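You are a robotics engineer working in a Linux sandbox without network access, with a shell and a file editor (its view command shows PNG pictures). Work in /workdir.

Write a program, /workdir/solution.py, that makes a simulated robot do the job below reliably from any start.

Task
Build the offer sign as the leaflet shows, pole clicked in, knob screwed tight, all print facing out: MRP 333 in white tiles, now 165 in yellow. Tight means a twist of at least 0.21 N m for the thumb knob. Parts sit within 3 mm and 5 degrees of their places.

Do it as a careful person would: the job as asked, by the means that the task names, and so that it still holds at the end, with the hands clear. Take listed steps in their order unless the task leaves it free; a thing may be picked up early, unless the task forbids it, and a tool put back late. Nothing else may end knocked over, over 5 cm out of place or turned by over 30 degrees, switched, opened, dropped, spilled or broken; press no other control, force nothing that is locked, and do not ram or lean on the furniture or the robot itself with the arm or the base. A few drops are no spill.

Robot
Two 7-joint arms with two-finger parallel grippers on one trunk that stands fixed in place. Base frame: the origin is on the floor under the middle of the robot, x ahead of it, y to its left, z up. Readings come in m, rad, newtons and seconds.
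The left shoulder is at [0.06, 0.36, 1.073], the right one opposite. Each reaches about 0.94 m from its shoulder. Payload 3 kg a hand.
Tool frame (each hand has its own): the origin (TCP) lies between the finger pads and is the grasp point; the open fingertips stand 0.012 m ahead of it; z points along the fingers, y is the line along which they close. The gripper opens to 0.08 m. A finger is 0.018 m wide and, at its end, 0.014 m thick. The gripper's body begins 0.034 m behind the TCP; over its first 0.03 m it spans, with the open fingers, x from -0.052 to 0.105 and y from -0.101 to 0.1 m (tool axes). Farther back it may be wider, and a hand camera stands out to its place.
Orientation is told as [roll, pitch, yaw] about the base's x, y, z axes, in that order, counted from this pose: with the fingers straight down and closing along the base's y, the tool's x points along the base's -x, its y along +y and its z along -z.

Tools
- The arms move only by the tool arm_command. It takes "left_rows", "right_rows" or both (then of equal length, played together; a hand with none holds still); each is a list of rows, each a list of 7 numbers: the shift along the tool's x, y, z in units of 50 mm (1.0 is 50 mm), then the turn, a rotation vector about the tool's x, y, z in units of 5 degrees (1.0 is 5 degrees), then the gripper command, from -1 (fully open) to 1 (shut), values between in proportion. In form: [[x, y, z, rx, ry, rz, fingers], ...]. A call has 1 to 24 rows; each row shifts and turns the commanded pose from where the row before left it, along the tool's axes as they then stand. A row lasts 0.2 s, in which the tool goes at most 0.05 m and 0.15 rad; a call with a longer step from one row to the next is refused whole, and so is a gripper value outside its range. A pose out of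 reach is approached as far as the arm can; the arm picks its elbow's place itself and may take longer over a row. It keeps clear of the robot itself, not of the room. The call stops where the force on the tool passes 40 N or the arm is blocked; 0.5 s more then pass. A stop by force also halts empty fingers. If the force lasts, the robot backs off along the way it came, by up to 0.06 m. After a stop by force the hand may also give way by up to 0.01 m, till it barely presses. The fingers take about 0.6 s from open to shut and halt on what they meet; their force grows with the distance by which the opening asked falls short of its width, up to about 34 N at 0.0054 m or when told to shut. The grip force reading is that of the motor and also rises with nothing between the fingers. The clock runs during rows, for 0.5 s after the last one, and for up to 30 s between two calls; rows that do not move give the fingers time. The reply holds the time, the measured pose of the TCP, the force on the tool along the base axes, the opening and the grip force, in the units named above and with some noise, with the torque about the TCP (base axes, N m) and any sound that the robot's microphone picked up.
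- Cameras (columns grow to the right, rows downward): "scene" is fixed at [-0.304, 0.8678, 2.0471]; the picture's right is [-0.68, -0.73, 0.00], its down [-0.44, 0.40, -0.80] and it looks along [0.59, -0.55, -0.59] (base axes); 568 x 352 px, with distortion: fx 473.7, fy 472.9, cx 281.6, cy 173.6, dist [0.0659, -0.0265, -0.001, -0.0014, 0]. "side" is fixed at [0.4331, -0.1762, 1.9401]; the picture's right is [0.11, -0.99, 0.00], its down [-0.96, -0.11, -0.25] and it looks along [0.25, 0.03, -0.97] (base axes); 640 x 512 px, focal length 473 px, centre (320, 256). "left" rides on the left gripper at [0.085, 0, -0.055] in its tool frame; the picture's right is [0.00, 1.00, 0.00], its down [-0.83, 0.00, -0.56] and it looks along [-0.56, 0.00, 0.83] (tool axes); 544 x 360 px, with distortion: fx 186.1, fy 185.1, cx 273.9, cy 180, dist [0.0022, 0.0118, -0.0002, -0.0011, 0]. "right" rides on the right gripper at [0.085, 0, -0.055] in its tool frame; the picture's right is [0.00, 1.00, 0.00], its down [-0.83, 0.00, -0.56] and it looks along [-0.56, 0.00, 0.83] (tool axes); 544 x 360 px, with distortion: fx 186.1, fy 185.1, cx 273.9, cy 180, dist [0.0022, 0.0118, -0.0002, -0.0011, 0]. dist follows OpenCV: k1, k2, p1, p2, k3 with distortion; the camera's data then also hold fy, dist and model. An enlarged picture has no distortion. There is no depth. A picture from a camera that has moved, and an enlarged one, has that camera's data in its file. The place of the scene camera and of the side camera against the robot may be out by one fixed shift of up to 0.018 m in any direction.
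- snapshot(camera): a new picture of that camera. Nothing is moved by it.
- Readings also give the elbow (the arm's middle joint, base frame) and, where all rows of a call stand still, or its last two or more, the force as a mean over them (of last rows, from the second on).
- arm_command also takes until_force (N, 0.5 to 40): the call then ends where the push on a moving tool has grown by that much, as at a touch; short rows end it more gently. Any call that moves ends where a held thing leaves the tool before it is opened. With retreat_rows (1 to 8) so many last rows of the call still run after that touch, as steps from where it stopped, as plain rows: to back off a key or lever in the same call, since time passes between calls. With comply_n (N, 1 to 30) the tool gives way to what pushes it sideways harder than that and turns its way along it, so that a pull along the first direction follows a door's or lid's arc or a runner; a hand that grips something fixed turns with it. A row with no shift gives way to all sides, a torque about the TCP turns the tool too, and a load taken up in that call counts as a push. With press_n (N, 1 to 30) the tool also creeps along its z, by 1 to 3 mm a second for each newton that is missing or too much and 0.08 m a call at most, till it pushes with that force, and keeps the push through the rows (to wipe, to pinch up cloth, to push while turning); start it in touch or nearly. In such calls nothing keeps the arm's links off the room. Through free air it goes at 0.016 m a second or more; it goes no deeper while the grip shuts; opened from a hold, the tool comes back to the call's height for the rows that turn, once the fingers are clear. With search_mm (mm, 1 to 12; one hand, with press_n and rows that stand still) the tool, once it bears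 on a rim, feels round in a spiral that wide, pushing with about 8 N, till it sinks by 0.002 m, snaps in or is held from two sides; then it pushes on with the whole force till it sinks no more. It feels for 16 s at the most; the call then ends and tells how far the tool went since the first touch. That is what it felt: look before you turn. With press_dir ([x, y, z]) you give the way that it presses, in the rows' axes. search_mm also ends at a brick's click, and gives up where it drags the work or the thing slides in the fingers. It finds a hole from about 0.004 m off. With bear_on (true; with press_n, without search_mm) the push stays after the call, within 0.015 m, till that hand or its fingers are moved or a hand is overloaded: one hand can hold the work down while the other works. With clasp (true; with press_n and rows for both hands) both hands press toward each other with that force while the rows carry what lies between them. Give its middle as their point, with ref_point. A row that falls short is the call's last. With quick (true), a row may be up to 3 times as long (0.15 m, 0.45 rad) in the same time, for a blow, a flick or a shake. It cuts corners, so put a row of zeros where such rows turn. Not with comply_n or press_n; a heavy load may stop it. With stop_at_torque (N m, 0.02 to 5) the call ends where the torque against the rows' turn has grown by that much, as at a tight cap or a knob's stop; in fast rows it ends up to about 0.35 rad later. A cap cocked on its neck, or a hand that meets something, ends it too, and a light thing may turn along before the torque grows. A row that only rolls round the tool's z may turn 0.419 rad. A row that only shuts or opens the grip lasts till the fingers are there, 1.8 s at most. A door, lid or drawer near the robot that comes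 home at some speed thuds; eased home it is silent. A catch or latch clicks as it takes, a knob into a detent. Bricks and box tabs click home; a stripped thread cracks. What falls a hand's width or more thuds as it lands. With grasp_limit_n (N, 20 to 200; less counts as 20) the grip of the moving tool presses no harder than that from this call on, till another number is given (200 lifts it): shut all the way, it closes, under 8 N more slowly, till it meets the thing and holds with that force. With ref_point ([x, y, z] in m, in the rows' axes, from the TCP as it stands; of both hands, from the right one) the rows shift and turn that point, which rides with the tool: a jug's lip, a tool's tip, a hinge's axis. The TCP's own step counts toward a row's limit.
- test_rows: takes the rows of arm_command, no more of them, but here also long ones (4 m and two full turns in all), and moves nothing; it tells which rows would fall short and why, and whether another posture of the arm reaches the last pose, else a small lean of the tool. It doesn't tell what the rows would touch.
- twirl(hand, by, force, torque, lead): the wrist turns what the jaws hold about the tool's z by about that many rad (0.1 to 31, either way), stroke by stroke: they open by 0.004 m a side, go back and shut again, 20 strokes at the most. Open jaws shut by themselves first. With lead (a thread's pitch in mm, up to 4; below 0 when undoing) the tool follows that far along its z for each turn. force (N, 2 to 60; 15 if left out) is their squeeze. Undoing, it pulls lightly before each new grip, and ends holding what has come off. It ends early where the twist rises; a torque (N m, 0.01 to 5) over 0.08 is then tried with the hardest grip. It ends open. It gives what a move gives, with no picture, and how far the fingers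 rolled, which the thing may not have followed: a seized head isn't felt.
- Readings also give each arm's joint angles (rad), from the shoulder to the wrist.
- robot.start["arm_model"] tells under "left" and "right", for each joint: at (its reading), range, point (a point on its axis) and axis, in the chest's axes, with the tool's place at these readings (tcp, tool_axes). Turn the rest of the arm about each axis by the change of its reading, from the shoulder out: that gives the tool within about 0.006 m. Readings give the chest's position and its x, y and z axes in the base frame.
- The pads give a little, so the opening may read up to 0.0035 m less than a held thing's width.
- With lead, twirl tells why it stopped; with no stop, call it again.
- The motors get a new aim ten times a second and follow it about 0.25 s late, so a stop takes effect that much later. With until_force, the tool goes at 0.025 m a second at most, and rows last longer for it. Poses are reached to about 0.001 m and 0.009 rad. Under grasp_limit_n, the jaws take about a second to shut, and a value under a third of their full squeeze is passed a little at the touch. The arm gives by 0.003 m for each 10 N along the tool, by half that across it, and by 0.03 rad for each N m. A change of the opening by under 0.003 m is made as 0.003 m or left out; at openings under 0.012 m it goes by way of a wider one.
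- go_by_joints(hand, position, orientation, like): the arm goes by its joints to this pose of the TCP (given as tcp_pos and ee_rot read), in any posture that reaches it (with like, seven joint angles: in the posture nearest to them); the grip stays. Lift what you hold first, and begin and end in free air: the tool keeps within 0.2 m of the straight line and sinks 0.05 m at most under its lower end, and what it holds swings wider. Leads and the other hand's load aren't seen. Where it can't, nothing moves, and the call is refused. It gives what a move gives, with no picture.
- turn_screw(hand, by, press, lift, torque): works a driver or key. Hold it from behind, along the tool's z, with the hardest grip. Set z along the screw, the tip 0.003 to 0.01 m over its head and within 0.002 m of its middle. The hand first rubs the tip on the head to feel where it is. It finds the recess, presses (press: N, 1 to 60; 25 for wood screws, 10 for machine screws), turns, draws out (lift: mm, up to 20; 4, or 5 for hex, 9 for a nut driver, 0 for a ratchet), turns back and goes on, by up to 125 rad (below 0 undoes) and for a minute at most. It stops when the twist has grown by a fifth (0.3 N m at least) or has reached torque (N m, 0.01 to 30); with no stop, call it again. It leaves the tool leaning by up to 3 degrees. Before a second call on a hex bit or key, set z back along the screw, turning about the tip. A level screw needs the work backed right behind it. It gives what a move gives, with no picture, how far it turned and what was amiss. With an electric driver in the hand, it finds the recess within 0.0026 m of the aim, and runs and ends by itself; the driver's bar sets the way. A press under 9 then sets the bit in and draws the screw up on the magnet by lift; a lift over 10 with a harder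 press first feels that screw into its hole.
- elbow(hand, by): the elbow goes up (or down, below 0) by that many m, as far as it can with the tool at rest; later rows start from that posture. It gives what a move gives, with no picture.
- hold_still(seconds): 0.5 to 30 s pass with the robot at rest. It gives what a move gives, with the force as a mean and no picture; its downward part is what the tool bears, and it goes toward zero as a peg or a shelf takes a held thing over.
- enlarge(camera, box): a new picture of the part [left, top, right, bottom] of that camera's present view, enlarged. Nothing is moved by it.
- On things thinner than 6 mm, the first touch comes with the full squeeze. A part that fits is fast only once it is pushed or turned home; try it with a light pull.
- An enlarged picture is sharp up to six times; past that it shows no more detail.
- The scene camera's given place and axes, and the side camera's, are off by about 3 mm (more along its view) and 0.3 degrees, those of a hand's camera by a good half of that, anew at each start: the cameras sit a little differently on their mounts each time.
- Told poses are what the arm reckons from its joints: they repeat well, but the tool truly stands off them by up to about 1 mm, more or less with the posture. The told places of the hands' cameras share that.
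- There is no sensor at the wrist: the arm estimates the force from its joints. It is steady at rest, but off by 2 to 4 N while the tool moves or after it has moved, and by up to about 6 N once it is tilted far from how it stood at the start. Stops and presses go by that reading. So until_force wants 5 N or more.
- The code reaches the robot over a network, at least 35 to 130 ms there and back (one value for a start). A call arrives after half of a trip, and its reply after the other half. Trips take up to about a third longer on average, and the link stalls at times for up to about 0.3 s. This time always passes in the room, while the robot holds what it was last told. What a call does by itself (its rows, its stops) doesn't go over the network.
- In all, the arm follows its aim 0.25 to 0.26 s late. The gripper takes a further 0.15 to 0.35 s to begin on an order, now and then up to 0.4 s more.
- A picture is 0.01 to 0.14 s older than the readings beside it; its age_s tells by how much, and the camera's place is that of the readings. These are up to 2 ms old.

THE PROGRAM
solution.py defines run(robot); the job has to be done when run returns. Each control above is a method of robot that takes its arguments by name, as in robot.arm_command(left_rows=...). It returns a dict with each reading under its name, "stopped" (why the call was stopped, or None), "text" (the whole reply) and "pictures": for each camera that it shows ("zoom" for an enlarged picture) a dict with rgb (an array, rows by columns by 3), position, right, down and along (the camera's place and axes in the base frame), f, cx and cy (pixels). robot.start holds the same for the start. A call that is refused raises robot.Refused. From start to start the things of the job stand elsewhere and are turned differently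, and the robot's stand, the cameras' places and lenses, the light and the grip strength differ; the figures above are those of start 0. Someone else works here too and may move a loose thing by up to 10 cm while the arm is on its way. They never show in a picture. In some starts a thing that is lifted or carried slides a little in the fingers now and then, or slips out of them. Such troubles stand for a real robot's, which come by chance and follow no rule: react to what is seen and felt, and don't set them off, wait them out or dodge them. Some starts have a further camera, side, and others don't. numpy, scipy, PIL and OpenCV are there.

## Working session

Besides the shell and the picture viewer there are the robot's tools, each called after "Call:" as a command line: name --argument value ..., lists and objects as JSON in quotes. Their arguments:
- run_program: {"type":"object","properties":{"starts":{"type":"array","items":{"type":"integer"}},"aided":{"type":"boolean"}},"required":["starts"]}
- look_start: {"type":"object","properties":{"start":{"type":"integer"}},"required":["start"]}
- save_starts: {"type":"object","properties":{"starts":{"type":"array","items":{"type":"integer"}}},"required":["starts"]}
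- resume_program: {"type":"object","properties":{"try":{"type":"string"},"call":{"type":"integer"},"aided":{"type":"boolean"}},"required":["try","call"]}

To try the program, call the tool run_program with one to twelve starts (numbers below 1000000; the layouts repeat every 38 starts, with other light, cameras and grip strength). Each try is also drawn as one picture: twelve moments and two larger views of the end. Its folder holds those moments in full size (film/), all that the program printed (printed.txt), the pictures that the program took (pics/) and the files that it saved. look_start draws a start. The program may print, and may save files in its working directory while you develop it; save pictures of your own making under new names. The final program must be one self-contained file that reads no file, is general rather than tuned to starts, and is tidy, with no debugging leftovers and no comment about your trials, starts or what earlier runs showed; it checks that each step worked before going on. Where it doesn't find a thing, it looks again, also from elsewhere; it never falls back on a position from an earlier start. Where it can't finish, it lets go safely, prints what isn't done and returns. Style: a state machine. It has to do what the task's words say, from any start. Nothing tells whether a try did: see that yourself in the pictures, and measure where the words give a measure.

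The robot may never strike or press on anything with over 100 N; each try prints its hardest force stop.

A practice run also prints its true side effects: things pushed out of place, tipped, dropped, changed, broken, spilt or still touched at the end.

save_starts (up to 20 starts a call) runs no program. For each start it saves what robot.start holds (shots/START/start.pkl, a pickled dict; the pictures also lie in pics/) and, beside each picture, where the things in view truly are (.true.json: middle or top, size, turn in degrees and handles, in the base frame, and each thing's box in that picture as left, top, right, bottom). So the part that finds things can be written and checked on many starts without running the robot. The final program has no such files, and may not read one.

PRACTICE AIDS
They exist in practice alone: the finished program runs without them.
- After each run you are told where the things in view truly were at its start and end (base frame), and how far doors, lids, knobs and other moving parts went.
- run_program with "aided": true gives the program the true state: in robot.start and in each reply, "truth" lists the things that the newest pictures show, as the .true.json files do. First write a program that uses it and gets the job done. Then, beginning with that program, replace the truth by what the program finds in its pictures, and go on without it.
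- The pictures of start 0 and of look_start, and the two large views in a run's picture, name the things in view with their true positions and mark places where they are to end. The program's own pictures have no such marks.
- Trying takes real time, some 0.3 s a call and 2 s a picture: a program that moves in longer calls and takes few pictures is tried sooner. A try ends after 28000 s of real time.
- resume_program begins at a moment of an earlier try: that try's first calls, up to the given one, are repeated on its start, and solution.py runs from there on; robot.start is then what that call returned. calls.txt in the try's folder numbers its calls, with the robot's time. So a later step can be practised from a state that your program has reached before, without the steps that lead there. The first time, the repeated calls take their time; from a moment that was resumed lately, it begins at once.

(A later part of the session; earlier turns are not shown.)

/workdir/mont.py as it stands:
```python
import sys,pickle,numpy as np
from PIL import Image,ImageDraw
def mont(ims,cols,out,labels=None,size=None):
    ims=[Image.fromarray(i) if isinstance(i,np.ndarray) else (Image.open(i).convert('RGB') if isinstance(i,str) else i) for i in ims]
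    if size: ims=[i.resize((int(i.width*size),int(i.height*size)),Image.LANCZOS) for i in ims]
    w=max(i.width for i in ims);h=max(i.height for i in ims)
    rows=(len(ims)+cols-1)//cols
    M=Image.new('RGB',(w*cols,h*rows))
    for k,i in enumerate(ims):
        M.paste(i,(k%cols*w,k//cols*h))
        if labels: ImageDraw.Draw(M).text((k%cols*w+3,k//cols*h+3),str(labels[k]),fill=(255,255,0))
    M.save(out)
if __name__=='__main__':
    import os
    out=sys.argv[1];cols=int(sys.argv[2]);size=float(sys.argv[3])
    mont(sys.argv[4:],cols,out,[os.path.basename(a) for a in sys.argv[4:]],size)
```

```bash
cd /workdir && cat src/40_vision.py dev/core.py dev/fitmodels.py dev/lib0.py
```

```text
# ---------------------------------------------------------------------------
# Vision: shapes are searched for in pictures and then fitted to their edges.
# ---------------------------------------------------------------------------

class View:
    """An undistorted picture, its camera's pose, and the (shape, pose) pairs in the way."""

    BINS = 8

    def __init__(self, rgb, camera, focal, centre, blockers=(), white=(1.0, 1.0, 1.0)):
        self.rgb, self.camera, self.focal = rgb, camera, focal
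        self.centre = np.array(centre, float) - 0.5
        self.eye, self.blockers, self.white = camera[:3, 3], list(blockers), np.array(white, np.float32)
        self._maps = {}

    def project(self, points):
        local = (points - self.eye) @ self.camera[:3, :3]
        depth = np.maximum(local[..., 2], 1e-3)
        return self.centre + self.focal * local[..., :2] / depth[..., None], depth

    def inside(self, pixels, border=3):
        height, width = self.rgb.shape[:2]
        return ((pixels > border) & (pixels < (width - 1 - border, height - 1 - border))).all(axis=-1)

    def sees(self, points, blockers=()):
        seen = self.inside(self.project(points)[0])
        for shape, pose in [*blockers, *self.blockers]:
            if seen.any():
                seen[seen] = ~shape.hides(pose, self.eye, points[seen])
        return seen

    def edge_normals(self, points, tangents):
        """Unit normals of edges in the picture, and how little the edges are foreshortened."""
        pixels, depth = self.project(points)
        along = (self.project(points + 1e-4 * tangents)[0] - pixels) * (depth / self.focal / 1e-4)[:, None]
        return unit(along[:, ::-1] * (1, -1)), np.minimum(np.linalg.norm(along, axis=1), 1.0)

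    @staticmethod
    def sample(image, pixels):
        flat = np.clip(pixels, -9, 9999).astype(np.float32).reshape(-1, pixels.shape[-2], 2)
        values = cv2.remap(image, flat, None, cv2.INTER_LINEAR, borderValue=0)
        return values.reshape(pixels.shape[:-1] + image.shape[2:])

    @cached_property
    def gradients(self):
        """Gradients of the colour planes along x and y, in units of the picture's grain."""
        smooth = cv2.GaussianBlur(np.sqrt(self.rgb.astype(np.float32) + 4), (0, 0), 0.9)
        pair = [cv2.Scharr(smooth, -1, 1, 0), cv2.Scharr(smooth, -1, 0, 1)]
        grain = max(float(np.percentile(np.linalg.norm(pair[0], axis=2), 40)), 0.3)
        return [part / grain for part in pair]

    def edge_map(self, tolerance):
        """For each edge direction: how well an edge within so many pixels shows."""
        tolerance = max(1, int(round(tolerance)))
        if tolerance not in self._maps:
            grad_x, grad_y = self.gradients
            angles = np.arange(self.BINS) * math.pi / self.BINS
            across = [np.linalg.norm(grad_x * math.cos(a) + grad_y * math.sin(a), axis=2) for a in angles]
            disc = cv2.getStructuringElement(cv2.MORPH_ELLIPSE, (tolerance // 2 * 2 + 1,) * 2)
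            layers = []
            for index, angle in enumerate(angles):
                layer = np.maximum(across[index] - across[index - self.BINS // 2], 0)
                layer = cv2.filter2D(layer, -1, streak(angle + math.pi / 2, 4))
                layer = cv2.dilate(layer ** 2 / (layer ** 2 + 4), disc)
                layers.append(cv2.GaussianBlur(layer, (0, 0), 0.4 * tolerance + 0.3))
            layers = np.array(layers)
            self._maps[tolerance] = layers - 0.8 * layers.mean(axis=0)
        return self._maps[tolerance]

    def colour_map(self, colour):
        if colour not in self._maps:
            self._maps[colour] = colour_likeness(cv2.GaussianBlur(self.rgb, (0, 0), 1.3) / self.white, colour)
        return self._maps[colour]

    def edge_offsets(self, pixels, normals, reach):
        """Edges found across each model point: their offsets in pixels and their strengths."""
        steps = np.arange(-reach - 1, reach + 2)
        tangents = normals[:, ::-1] * (1, -1)
        spots = pixels[:, None] + steps[None, :, None] * normals[:, None]
        grad_x, grad_y = (sum(self.sample(part, spots + k * tangents[:, None]) for k in (-3, -1.5, 0, 1.5, 3)) / 5
                          for part in self.gradients)
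        across = np.linalg.norm(grad_x * normals[:, :1, None] + grad_y * normals[:, 1:, None], axis=2)
        along = np.linalg.norm(grad_x * tangents[:, :1, None] + grad_y * tangents[:, 1:, None], axis=2)
        before, here, after = across[:, :-2], across[:, 1:-1], across[:, 2:]
        peaks = (here > before) & (here >= after) & (here > 1.5) & (here > 2 * along[:, 1:-1])
        offsets = steps[1:-1] + 0.5 * (after - before) / np.maximum(2 * here - before - after, 1e-6)
        return np.where(peaks, offsets, 0.0), np.where(peaks, (here - 1) / (here + 2.5), 0.0)


def streak(angle, half):
    """A filter that averages along a direction."""
    x, y = np.meshgrid(*[np.arange(-half, half + 1.0)] * 2)
    along, across = x * math.cos(angle) + y * math.sin(angle), y * math.cos(angle) - x * math.sin(angle)
    kernel = np.exp(-across ** 2 / 0.6 - along ** 2 / half ** 2)
    return (kernel / kernel.sum()).astype(np.float32)


def ramp(values, low, high):
    return np.clip((values - low) / (high - low), 0, 1).astype(np.float32)


def colour_likeness(image, colour):
    """From 0 to 1: how much each pixel has one of the parts' colours."""
    red, green, blue = np.moveaxis(np.log(image.astype(np.float32) + 6), -1, 0)
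    light = (red + green + blue) / 3
    plain = ramp(np.maximum(abs(red - green), abs(blue - green)), 0.30, 0.18)
    if colour == "yellow":
        return ramp(np.minimum(red, green) - blue, 0.35, 0.6) * ramp(red - green, 0.45, 0.3) * ramp(red, 4.0, 4.4)
    if colour == "red":
        return ramp(red - np.maximum(green, blue), 0.3, 0.55)
    if colour == "purple":
        return ramp(blue - green, 0.28, 0.45) * ramp(red - green, 0.02, 0.12)
    if colour == "green":
        return ramp(green - red, 0.14, 0.24) * ramp(blue - green, 0.13, 0.06) * ramp(blue - green, -0.25, -0.15)
    if colour == "light":
        return plain * ramp(light, 4.35, 4.6)
    return ramp(light, 4.3, 4.05) * ramp(blue - red, 0.22, 0.12) * ramp(green - red, 0.16, 0.1)


Match = namedtuple("Match", "pose score")


def search(shape, guesses, views, span, step, others=(), keep=4):
    """Tries each guess at all level shifts up to span; gives the best distinct matches."""
    ticks = np.arange(-round(span / step), round(span / step) + 1) * step
    shifts = np.stack([*np.meshgrid(ticks, ticks), np.zeros((len(ticks),) * 2)], axis=-1).reshape(-1, 3)
    matches = []
    for guess in guesses:
        sums, weights = np.zeros((2, len(shifts))), np.full((2, len(shifts)), 1e-6)
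        blockers = [(shape, guess), *others]
        for view in views:
            depth = view.project(carry(guess, shape.middle))[1]
            if not view.inside(view.project(carry(guess, shape.middle))[0], -view.focal * shape.size / depth):
                continue
            points, tangents = shape.outline(guess, view.eye)
            chosen = thinned(np.flatnonzero(view.sees(points, blockers)), 160)
            if len(chosen):
                normals, weight = view.edge_normals(points[chosen], tangents[chosen])
                bins = np.round(np.arctan2(normals[:, 1], normals[:, 0]) / math.pi * View.BINS).astype(int) % View.BINS
                column, row, inside = _lookup(view, points[chosen], shifts)
                edges = view.edge_map(min(step * view.focal / depth, 12))
                sums[0] += (edges[bins, row, column] * inside) @ weight
                weights[0] += weight.sum()
            for colour, skin in shape.skin.items():
                skin = carry(guess, skin)
                skin = skin[thinned(np.flatnonzero(view.sees(skin, blockers)), 40)]
                if len(skin):
                    column, row, inside = _lookup(view, skin, shifts)
                    sums[1] += (view.colour_map(colour)[row, column] * inside).sum(axis=1)
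                    weights[1] += len(skin)
        edge_score, colour_score = sums / np.maximum(weights, [[20], [3]])
        scores = edge_score * (0.3 + 0.7 * colour_score if shape.skin else 1.0)
        best = int(np.argmax(scores))
        matches.append(Match(nudged(guess, shifts[best]), float(scores[best])))
    distinct = []
    for match in sorted(matches, key=lambda m: -m.score):
        if all(distance(match.pose, m.pose) > 3 * step or angle_between(match.pose, m.pose) > 12 * DEG
               for m in distinct):
            distinct.append(match)
            if len(distinct) == keep:
                break
    return distinct


def thinned(indices, most):
    return indices if len(indices) <= most else indices[np.linspace(0, len(indices) - 1, most).astype(int)]


def _lookup(view, points, shifts):
    pixels = np.rint(view.project(points[None] + shifts[:, None])[0])
    inside = view.inside(pixels, 0)
    pixels = np.where(inside[..., None], pixels, 0).astype(int)
    return pixels[..., 0], pixels[..., 1], inside


class EdgeSet:
    """The edges that pictures show near a shape at a pose, and how a small move would meet them."""

    def __init__(self, shape, pose, views, reach, others=(), pivot=None):
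        self.pivot = carry(pose, shape.middle) if pivot is None else pivot
        rows = [self._gather(shape, pose, view, reach, others) for view in views]
        rows = [row for row in rows if row]
        self.count = sum(len(row[0]) for row in rows)
        if rows:
            self.rates, self.offsets, self.strengths, self.weights, self.pixel = (
                np.concatenate(column) for column in zip(*rows))

    def _gather(self, shape, pose, view, reach, others):
        points, tangents = shape.outline(pose, view.eye)
        seen = view.sees(points, [(shape, pose), *others])
        if not seen.any():
            return None
        points, tangents = points[seen], tangents[seen]
        pixels, depth = view.project(points)
        normals, weights = view.edge_normals(points, tangents)
        pixel = depth / view.focal
        rates = np.stack([np.sum((view.project(points + 1e-5 * axis)[0] - pixels) * normals, axis=1)
                          for axis in np.eye(3)], axis=1) * pixel[:, None] / 1e-5
        offsets, strengths = view.edge_offsets(pixels, normals, int(np.clip(reach / np.median(pixel), 3, 45)))
        strongest = np.argsort(-strengths, axis=1)[:, :7]
        offsets, strengths = (np.take_along_axis(table, strongest, axis=1) for table in (offsets, strengths))
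        rates = np.hstack([rates, np.cross(points - self.pivot, rates)])
        return rates, offsets * pixel[:, None], strengths, weights, pixel

    def likeness(self, moves, blur):
        """For each move and model point, how near and strong its edges are."""
        misses = self.offsets[None] - (moves @ self.rates.T)[:, :, None]
        spread = blur ** 2 + (0.6 * self.pixel[:, None]) ** 2
        return self.strengths * np.exp(-misses ** 2 / (2 * spread)), misses

    def score(self, moves, blur):
        return self.likeness(moves, blur)[0].max(axis=2) @ self.weights / self.weights.sum()

    def settle(self, move, freedom, blurs, drift):
        """Least squares on the nearest edges.  A move is freedom @ (numbers of about 1)."""
        for blur in blurs:
            likeness, misses = (table[0] for table in self.likeness((freedom @ move)[None], blur))
            best = likeness.argmax(axis=1)[:, None]
            miss = np.take_along_axis(misses, best, axis=1)[:, 0]
            weight = np.take_along_axis(likeness, best, axis=1)[:, 0] * self.weights
            weight = weight / (4 * (max(blur / 2, 0.25 * MM) ** 2 + (0.6 * self.pixel) ** 2))
            rates = self.rates @ freedom
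            normal = rates.T @ (rates * weight[:, None]) + np.eye(len(move))
            move = move + np.linalg.solve(normal, rates.T @ (weight * miss) - move - drift)
        return move


def freedoms(axes=np.eye(4), move=(0, 0, 0), rotation=(0, 0, 0)):
    """The moves that a fit may make: so many mm along, and degrees about, the given axes."""
    table = np.zeros((6, 6))
    table[:3, :3] = axes[:3, :3] * np.array(move) * MM
    table[3:, 3:] = axes[:3, :3] * np.array(rotation) * DEG
    return table[:, np.abs(table).sum(axis=0) > 0]


def fit(shape, pose, views, freedom, others=(), pivot=None, tries=10):
    """Fits a pose to the pictures' edges.  The score is the share of the edges that are found."""
    pivot = shape.middle if pivot is None else invert(pose)[:3] @ np.append(pivot, 1)
    reach = np.abs(freedom[:3]).sum(axis=1).max() + shape.size * np.abs(freedom[3:]).sum(axis=1).max()
    drift = np.zeros(freedom.shape[1])
    for stage, reach in enumerate((float(np.clip(reach, 2 * MM, 12 * MM)), 2 * MM, 1.2 * MM)):
        edges = EdgeSet(shape, pose, views, reach, others, carry(pose, pivot))
        if edges.count < 8:
            return Match(pose, 0.0)
        if stage == 0:
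            starts = np.random.default_rng(0).uniform(-1, 1, (300, len(drift)))
            starts[0] = 0
            ranking = np.concatenate([edges.score(chunk @ freedom.T, reach / 6) for chunk in np.split(starts, 6)])
            blurs = np.geomspace(max(reach / 5, 0.6 * MM), 0.3 * MM, 7)
            moves = np.array([edges.settle(starts[index], freedom, blurs, drift)
                              for index in (0, *np.argsort(-ranking)[:tries])])
            move = moves[np.argmax(edges.score(moves @ freedom.T, 0.35 * MM) - 0.004 * (moves ** 2).sum(axis=1))]
        else:
            move = edges.settle(0 * drift, freedom, np.array([0.7, 0.5, 0.4, 0.3]) * MM, drift)
        drift += move
        step = freedom @ move
        pose = shift(*(edges.pivot + step[:3])) @ turn(step[3:]) @ shift(*-edges.pivot) @ pose
    return Match(pose, float(edges.score(step[None], 0.45 * MM)[0]))
# loads the src modules into one namespace for offline work
import glob,json,pickle,os
from PIL import Image,ImageDraw
for _f in sorted(glob.glob('/workdir/src/*.py')):
    exec(compile(open(_f).read(),_f,'exec'),globals())
np.set_printoptions(precision=2,suppress=True,linewidth=160)
def cam_of(c):
    T=np.eye(4); T[:3,:3]=Rotation.from_matrix(np.array([c['right'],c['down'],c['along']]).T).as_matrix(); T[:3,3]=c['position']; return T
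def loadv(path,C=np.eye(4),**kw):
    path=path.replace('.png','');c=json.load(open(path+'.json'))
    return View(np.array(Image.open(path+'.png').convert('RGB')),cam_of(c)@C,c['f'],(c['cx'],c['cy']),**kw)
def overlay(view,items,k=2,gain=1.0):
    im=cv2.resize(np.clip(view.rgb*float(gain),0,255).astype(np.uint8),None,fx=k,fy=k,interpolation=cv2.INTER_CUBIC)
    for shape,pose in items:
        p,t=shape.outline(pose,view.eye); s=view.sees(p,items)
        for u in view.project(p[s])[0]:
            cv2.circle(im,tuple(int(round(((x+0.5)*k-0.5)*16)) for x in u),int(8*k),(255,60,255),-1,cv2.LINE_AA,4)
    return im
import sys; sys.path.insert(0,'dev'); sys.path.insert(0,'.')
from core import *
from mont import mont
def bundle(build,par,free,groups,iters=10,blurs=(1.5,1.2,1,.8,.6,.5,.4,.35,.3,.3),camsig=(2e-3,0.2*DEG)):
    """groups: list of dict(views=[paths], pose=T, cam=key, dof=freedom matrix, args=())"""
    cams={g['cam']:np.eye(4) for g in groups}; ck=list(cams); camtot={k:np.zeros(6) for k in ck}
    for g in groups: g['V']=[loadv(p) for p in g['views']]; g['C0']=[v.camera.copy() for v in g['V']]
    par=dict(par); par0=dict(par)
    for it in range(iters):
        blur=blurs[min(it,len(blurs)-1)]*MM
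        n=len(free)+6*len(ck)+sum(g['dof'].shape[1] for g in groups)
        H=np.zeros((n,n)); b=np.zeros(n); off=len(free)+6*len(ck); tot=[]
        cache={}
        for g in groups:
            a=g.get('args',())
            if a not in cache: cache[a]=(build(par,*a),[build({**par,k:par[k]+1e-4},*a) for k in free])
            S,dS=cache[a]; m=g['dof'].shape[1]; ci=len(free)+6*ck.index(g['cam'])
            for v,C0 in zip(g['V'],g['C0']):
                v.camera=C0@cams[g['cam']]; v.eye=v.camera[:3,3]
                P,Tn=S.outline(g['pose'],v.eye); seen=v.sees(P,[(S,g['pose'])])
                if seen.sum()<3: continue
                E=EdgeSet(S,g['pose'],[v],3*blur+0.5*MM)
                L,mis=(t[0] for t in E.likeness(np.zeros((1,6)),blur)); k=L.argmax(1)[:,None]
                r=np.take_along_axis(mis,k,1)[:,0]; w=np.take_along_axis(L,k,1)[:,0]*E.weights/(3*((0.2*MM)**2+(0.6*E.pixel)**2))
                J=np.zeros((len(r),n))
                for i,d in enumerate(dS): J[:,i]=np.sum((d.outline(g['pose'],v.eye)[0][seen]-P[seen])*E.rates[:,:3],1)/1e-4
                J[:,off:off+m]=E.rates@g['dof']
                Rc=v.camera[:3,:3]
                J[:,ci:ci+3]=-E.rates[:,:3]@Rc; J[:,ci+3:ci+6]=-np.cross(P[seen]-v.eye,E.rates[:,:3])@Rc
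                H+=J.T@(J*w[:,None]); b+=J.T@(w*r); tot.append(E.score(np.zeros((1,6)),.45*MM)[0])
            g['sl']=slice(off,off+m); off+=m
        pr=np.ones(n); pr[:len(free)]=1/2.0**2; pr[len(free):len(free)+6*len(ck)]=np.tile([1/camsig[0]**2]*3+[1/camsig[1]**2]*3,len(ck))
        for i,k in enumerate(free): b[i]-=pr[i]*(par[k]-par0[k])
        for j,k in enumerate(ck): s=slice(len(free)+6*j,len(free)+6*j+6); b[s]-=pr[s]*camtot[k]
        Cov=np.linalg.inv(H+np.diag(pr)); x=Cov@b
        for i,k in enumerate(free): par[k]+=x[i]
        for j,k in enumerate(ck):
            d=x[len(free)+6*j:][:6]; cams[k]=cams[k]@shift(*d[:3])@turn(d[3:]); camtot[k]+=d
        for g in groups:
            S=cache[g.get('args',())][0]; st=g['dof']@x[g['sl']]; pv=carry(g['pose'],S.middle)
            g['pose']=shift(*(pv+st[:3]))@turn(st[3:])@shift(*-pv)@g['pose']
    print('scores',np.array(tot))
    print({k:(round(float(par[k]),2),round(float(np.sqrt(Cov[i,i])),2)) for i,k in enumerate(free)})
    for k in ck: print('cam',k,camtot[k][:3]/MM,camtot[k][3:]/DEG)
    for g in groups: print('pose',g['pose'][:3,3]/MM,round(heading_of(g['pose'])/DEG,2),round(tilt_of(g['pose'])/DEG,2))
    return par
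def P(run,*ns): return [glob.glob(f'/workdir/runs/{run}*/pics/{n:03d}_*.png')[0] for n in ns]
LEVEL=freedoms(move=(5,5,0.3),rotation=(0,0,3))
def frame(p):
    S=Shape(); W=107; Wi=W-p['wall']
    poly=[(p['yf'],0),(p['yb'],0),(p['yb'],p['zb']),(p['yt1'],p['z3']),(p['yt0'],p['z3']),(p['yf'],p['zf'])]
    S.prism(poly,0,-W,-Wi); S.prism(poly,0,Wi,W)
    for y0,y1,z0,z1 in [(p['yf'],p['r1']+p['t'],p['z1']-p['t'],p['z1']),(p['r1'],p['r1']+p['t'],p['z1'],p['z2']),(p['r1'],p['r2']+p['t'],p['z2']-p['t'],p['z2']),(p['r2'],p['r2']+p['t'],p['z2'],p['z3']),(p['r2'],p['yt1'],p['z3']-p['t'],p['z3'])]:
        S.box((-Wi,Wi),(y0,y1),(z0,z1),edges=False)
    for y,z in [(p['yf'],p['z1']),(p['r1'],p['z1']),(p['r1'],p['z2']),(p['r2'],p['z2']),(p['r2'],p['z3']),(p['yt1'],p['z3']),(p['yt1'],p['z3']-p['t']),(p['r2']+p['t'],p['z2']-p['t']),(p['r1']+p['t'],p['z1']-p['t'])]:
        S.line((-Wi,y,z),(Wi,y,z))
    def slot(x,y,w,z0,z1):
        S.post((x,y),w/2+p['so'],2+p['so'],p['sc'],z0,z1); S.rectangle((x,y,z1),w/2+p['si'],2+p['si'],2)
    for k in(-1,0,1):
        slot(p['xy']+k*p['py'],p['Yy'],40,p['z1'],p['Zy']); slot(p['xw']+k*p['pw'],p['Yw'],30,p['z2'],p['Zw'])
    slot(p['xp'],p['Yt'],110,p['z3'],p['Zt']); slot(p['xd'],p['Yt'],p['wd'],p['z3'],p['Zt'])
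    S.post((0,0),p['sl'],p['sl'],p['slc'],p['sl0'],p['cap']-p['t']); S.box((-p['sl'],p['sl']),(-p['sl'],p['sl']),(p['cap']-p['t'],p['cap'])); S.ring((0,0,p['cap']),p['hole'],count=12)
    return S
if __name__=='__main__':
    par=dict(wall=3,yf=-75,yb=11,zb=27,zf=20,yt0=-27.5,yt1=-15,z1=5,z2=68,z3=107,r1=-50.7,r2=-28,t=3,so=3.3,si=1.9,sc=3,xy=31,py=47.6,Yy=-69,Zy=20,xw=45,pw=38,Yw=-45,Zw=82,xp=-44,xd=68.5,wd=30,Yt=-20,Zt=121,sl=11.8,slc=3,sl0=70,cap=121,hole=4)
    G=[dict(views=P('005',4,5,6,9,10,11,15,16),pose=standing((0.8455,-0.354,0.884),0),cam='a',dof=LEVEL),
       dict(views=P('006',5,6,9,10,12,13,20,21),pose=standing((0.617,-0.2325,0.884),math.pi),cam='b',dof=LEVEL),
       dict(views=P('010',3,32,38,41,44),pose=standing((0.696,-0.303,0.884),0),cam='c',dof=LEVEL)]
    for g in G:
        m=fit(frame(par),g['pose'],[loadv(p) for p in g['views']],LEVEL); g['pose']=m.pose; print(m.score)
    par=bundle(frame,par,list(par),G)
    S=frame(par)
    mont([overlay(G[a]['V'][b],[(S,G[a]['pose'])],gain=1.6) for a,b in [(0,3),(0,5),(1,2),(2,3)]],2,'v/a.png',size=0.8)
import numpy as np, time, pickle
from scipy.spatial.transform import Rotation as Rot
from PIL import Image
R0=np.diag([-1.,1,-1])
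def rx(a): return Rot.from_rotvec([a,0,0]).as_matrix()
def ry(a): return Rot.from_rotvec([0,a,0]).as_matrix()
def rz(a): return Rot.from_rotvec([0,0,a]).as_matrix()
D=np.pi/180
def rpy2R(r): return Rot.from_euler('xyz',r).as_matrix()@R0
def R2rpy(R): return Rot.from_matrix(R@R0).as_euler('xyz')
class Bot:
    def __init__(s,robot):
        s.r=robot; s.last=dict(robot.start); s.grip={'left':-1.,'right':-1.}; s.n=0
    def upd(s,r):
        s.last.update({k:v for k,v in r.items()}); return r
    def pose(s,h): return np.array(s.last[h+'_tcp_pos']),rpy2R(s.last[h+'_ee_rot'])
    def rows(s,h,p,R,step=0.03,rstep=0.12,g=None,start=None):
        p0,Ra=start or s.pose(h)
        R=Ra if R is None else R
        rv=Rot.from_matrix(Ra.T@R).as_rotvec(); d=np.asarray(p)-p0
        n=max(1,int(np.ceil(max(np.linalg.norm(d)/step,np.linalg.norm(rv)/rstep))))
        out=[]
        for i in range(n):
            Ri=Ra@Rot.from_rotvec(rv*i/n).as_matrix()
            out.append([*map(float,Ri.T@d/n/0.05),*map(float,rv/n/(5*D)),s.grip[h] if g is None else g])
        return out
    def move(s,h,p,R=None,step=0.03,rstep=0.12,**kw):
        rows=s.rows(h,p,R,step,rstep)
        for i in range(0,len(rows),24):
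            r=s.upd(s.r.arm_command(**{h+'_rows':rows[i:i+24]},**kw))
            if r['stopped']: print('STOP',r['stopped']); break
        q,Q=s.pose(h)
        e=q-np.asarray(p)
        print(h,'move',np.round(p,4),'err',np.round(e*1000,1),'rot',None if R is None else np.round(Rot.from_matrix(Q@R.T).as_rotvec()/D,2),'F',s.last[h+'_wrist_force'],'t',s.last['time'])
        return r
    def fingers(s,h,gap,n=1,**kw):
        s.grip[h]=float(np.clip(1-2*gap/0.08,-1,1))
        r=s.upd(s.r.arm_command(**{h+'_rows':[[0,0,0,0,0,0,s.grip[h]]]*n},**kw))
        print(h,'fingers',gap,r[h+'_finger_gap'],r[h+'_grip_force'],'t',r['time'])
        return r
    def gj(s,h,p,R,like=None):
        kw={} if like is None else {'like':list(map(float,like))}
        return s.upd(s.r.go_by_joints(hand=h,position=list(map(float,p)),orientation=list(map(float,R2rpy(R))),**kw))
    def cam(s,h):
        p,R=s.pose(h)
        return p+R@[0.085,0,-0.055],R@np.array([[0,1,0],[-0.8265,0,-0.563],[-0.563,0,0.8265]]).T
    def zoom(s,h,pt,k):
        if h in('left','right'):
            c,A=s.cam(h); f=186.1;cx=273.9;cy=180;W,H=544,360
        else:
            P=s.r.start['pictures'][h]; c=P['position'];A=np.array([P['right'],P['down'],P['along']]).T;f=P['f'];cx=P['cx'];cy=P['cy'];H,W=P['rgb'].shape[:2]
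        v=A.T@(np.asarray(pt)-c); u=cx+f*v[0]/v[2]; w=cy+f*v[1]/v[2]
        bw,bh=W/k,H/k
        l=np.clip(u-bw/2,0,W-bw);t=np.clip(w-bh/2,0,H-bh)
        r=s.r.enlarge(camera=h,box=[int(l),int(t),int(l+bw),int(t+bh)])
        return r['pictures']['zoom']
def tr(robot,name,cam='side'):
    for c in (cam,'scene','right'):
        r=robot.snapshot(camera=c)
        for t in r['truth']:
            if t['name']==name: return t
def tget(T,name): return [t for t in T if t['name']==name]
def tail(r):
    return ' | '.join(l for l in r['text'].split('\n') if not any(l.startswith(k) for k in('left_','right_','chest','time','right joints','left joints')))
def rel(b,h,d,step=0.004,**kw):
    p,R=b.pose(h); return b.move(h,p+np.array(d),R,step=step,**kw)
def show(robot,*names):
    T=robot.snapshot(camera='side')['truth']+robot.snapshot(camera='scene')['truth']
    for n in names:
        t=tget(T,n); print(n,[(x['centre'],x['yaw'],x['tilt']) for x in t[:1]])
    return T
```

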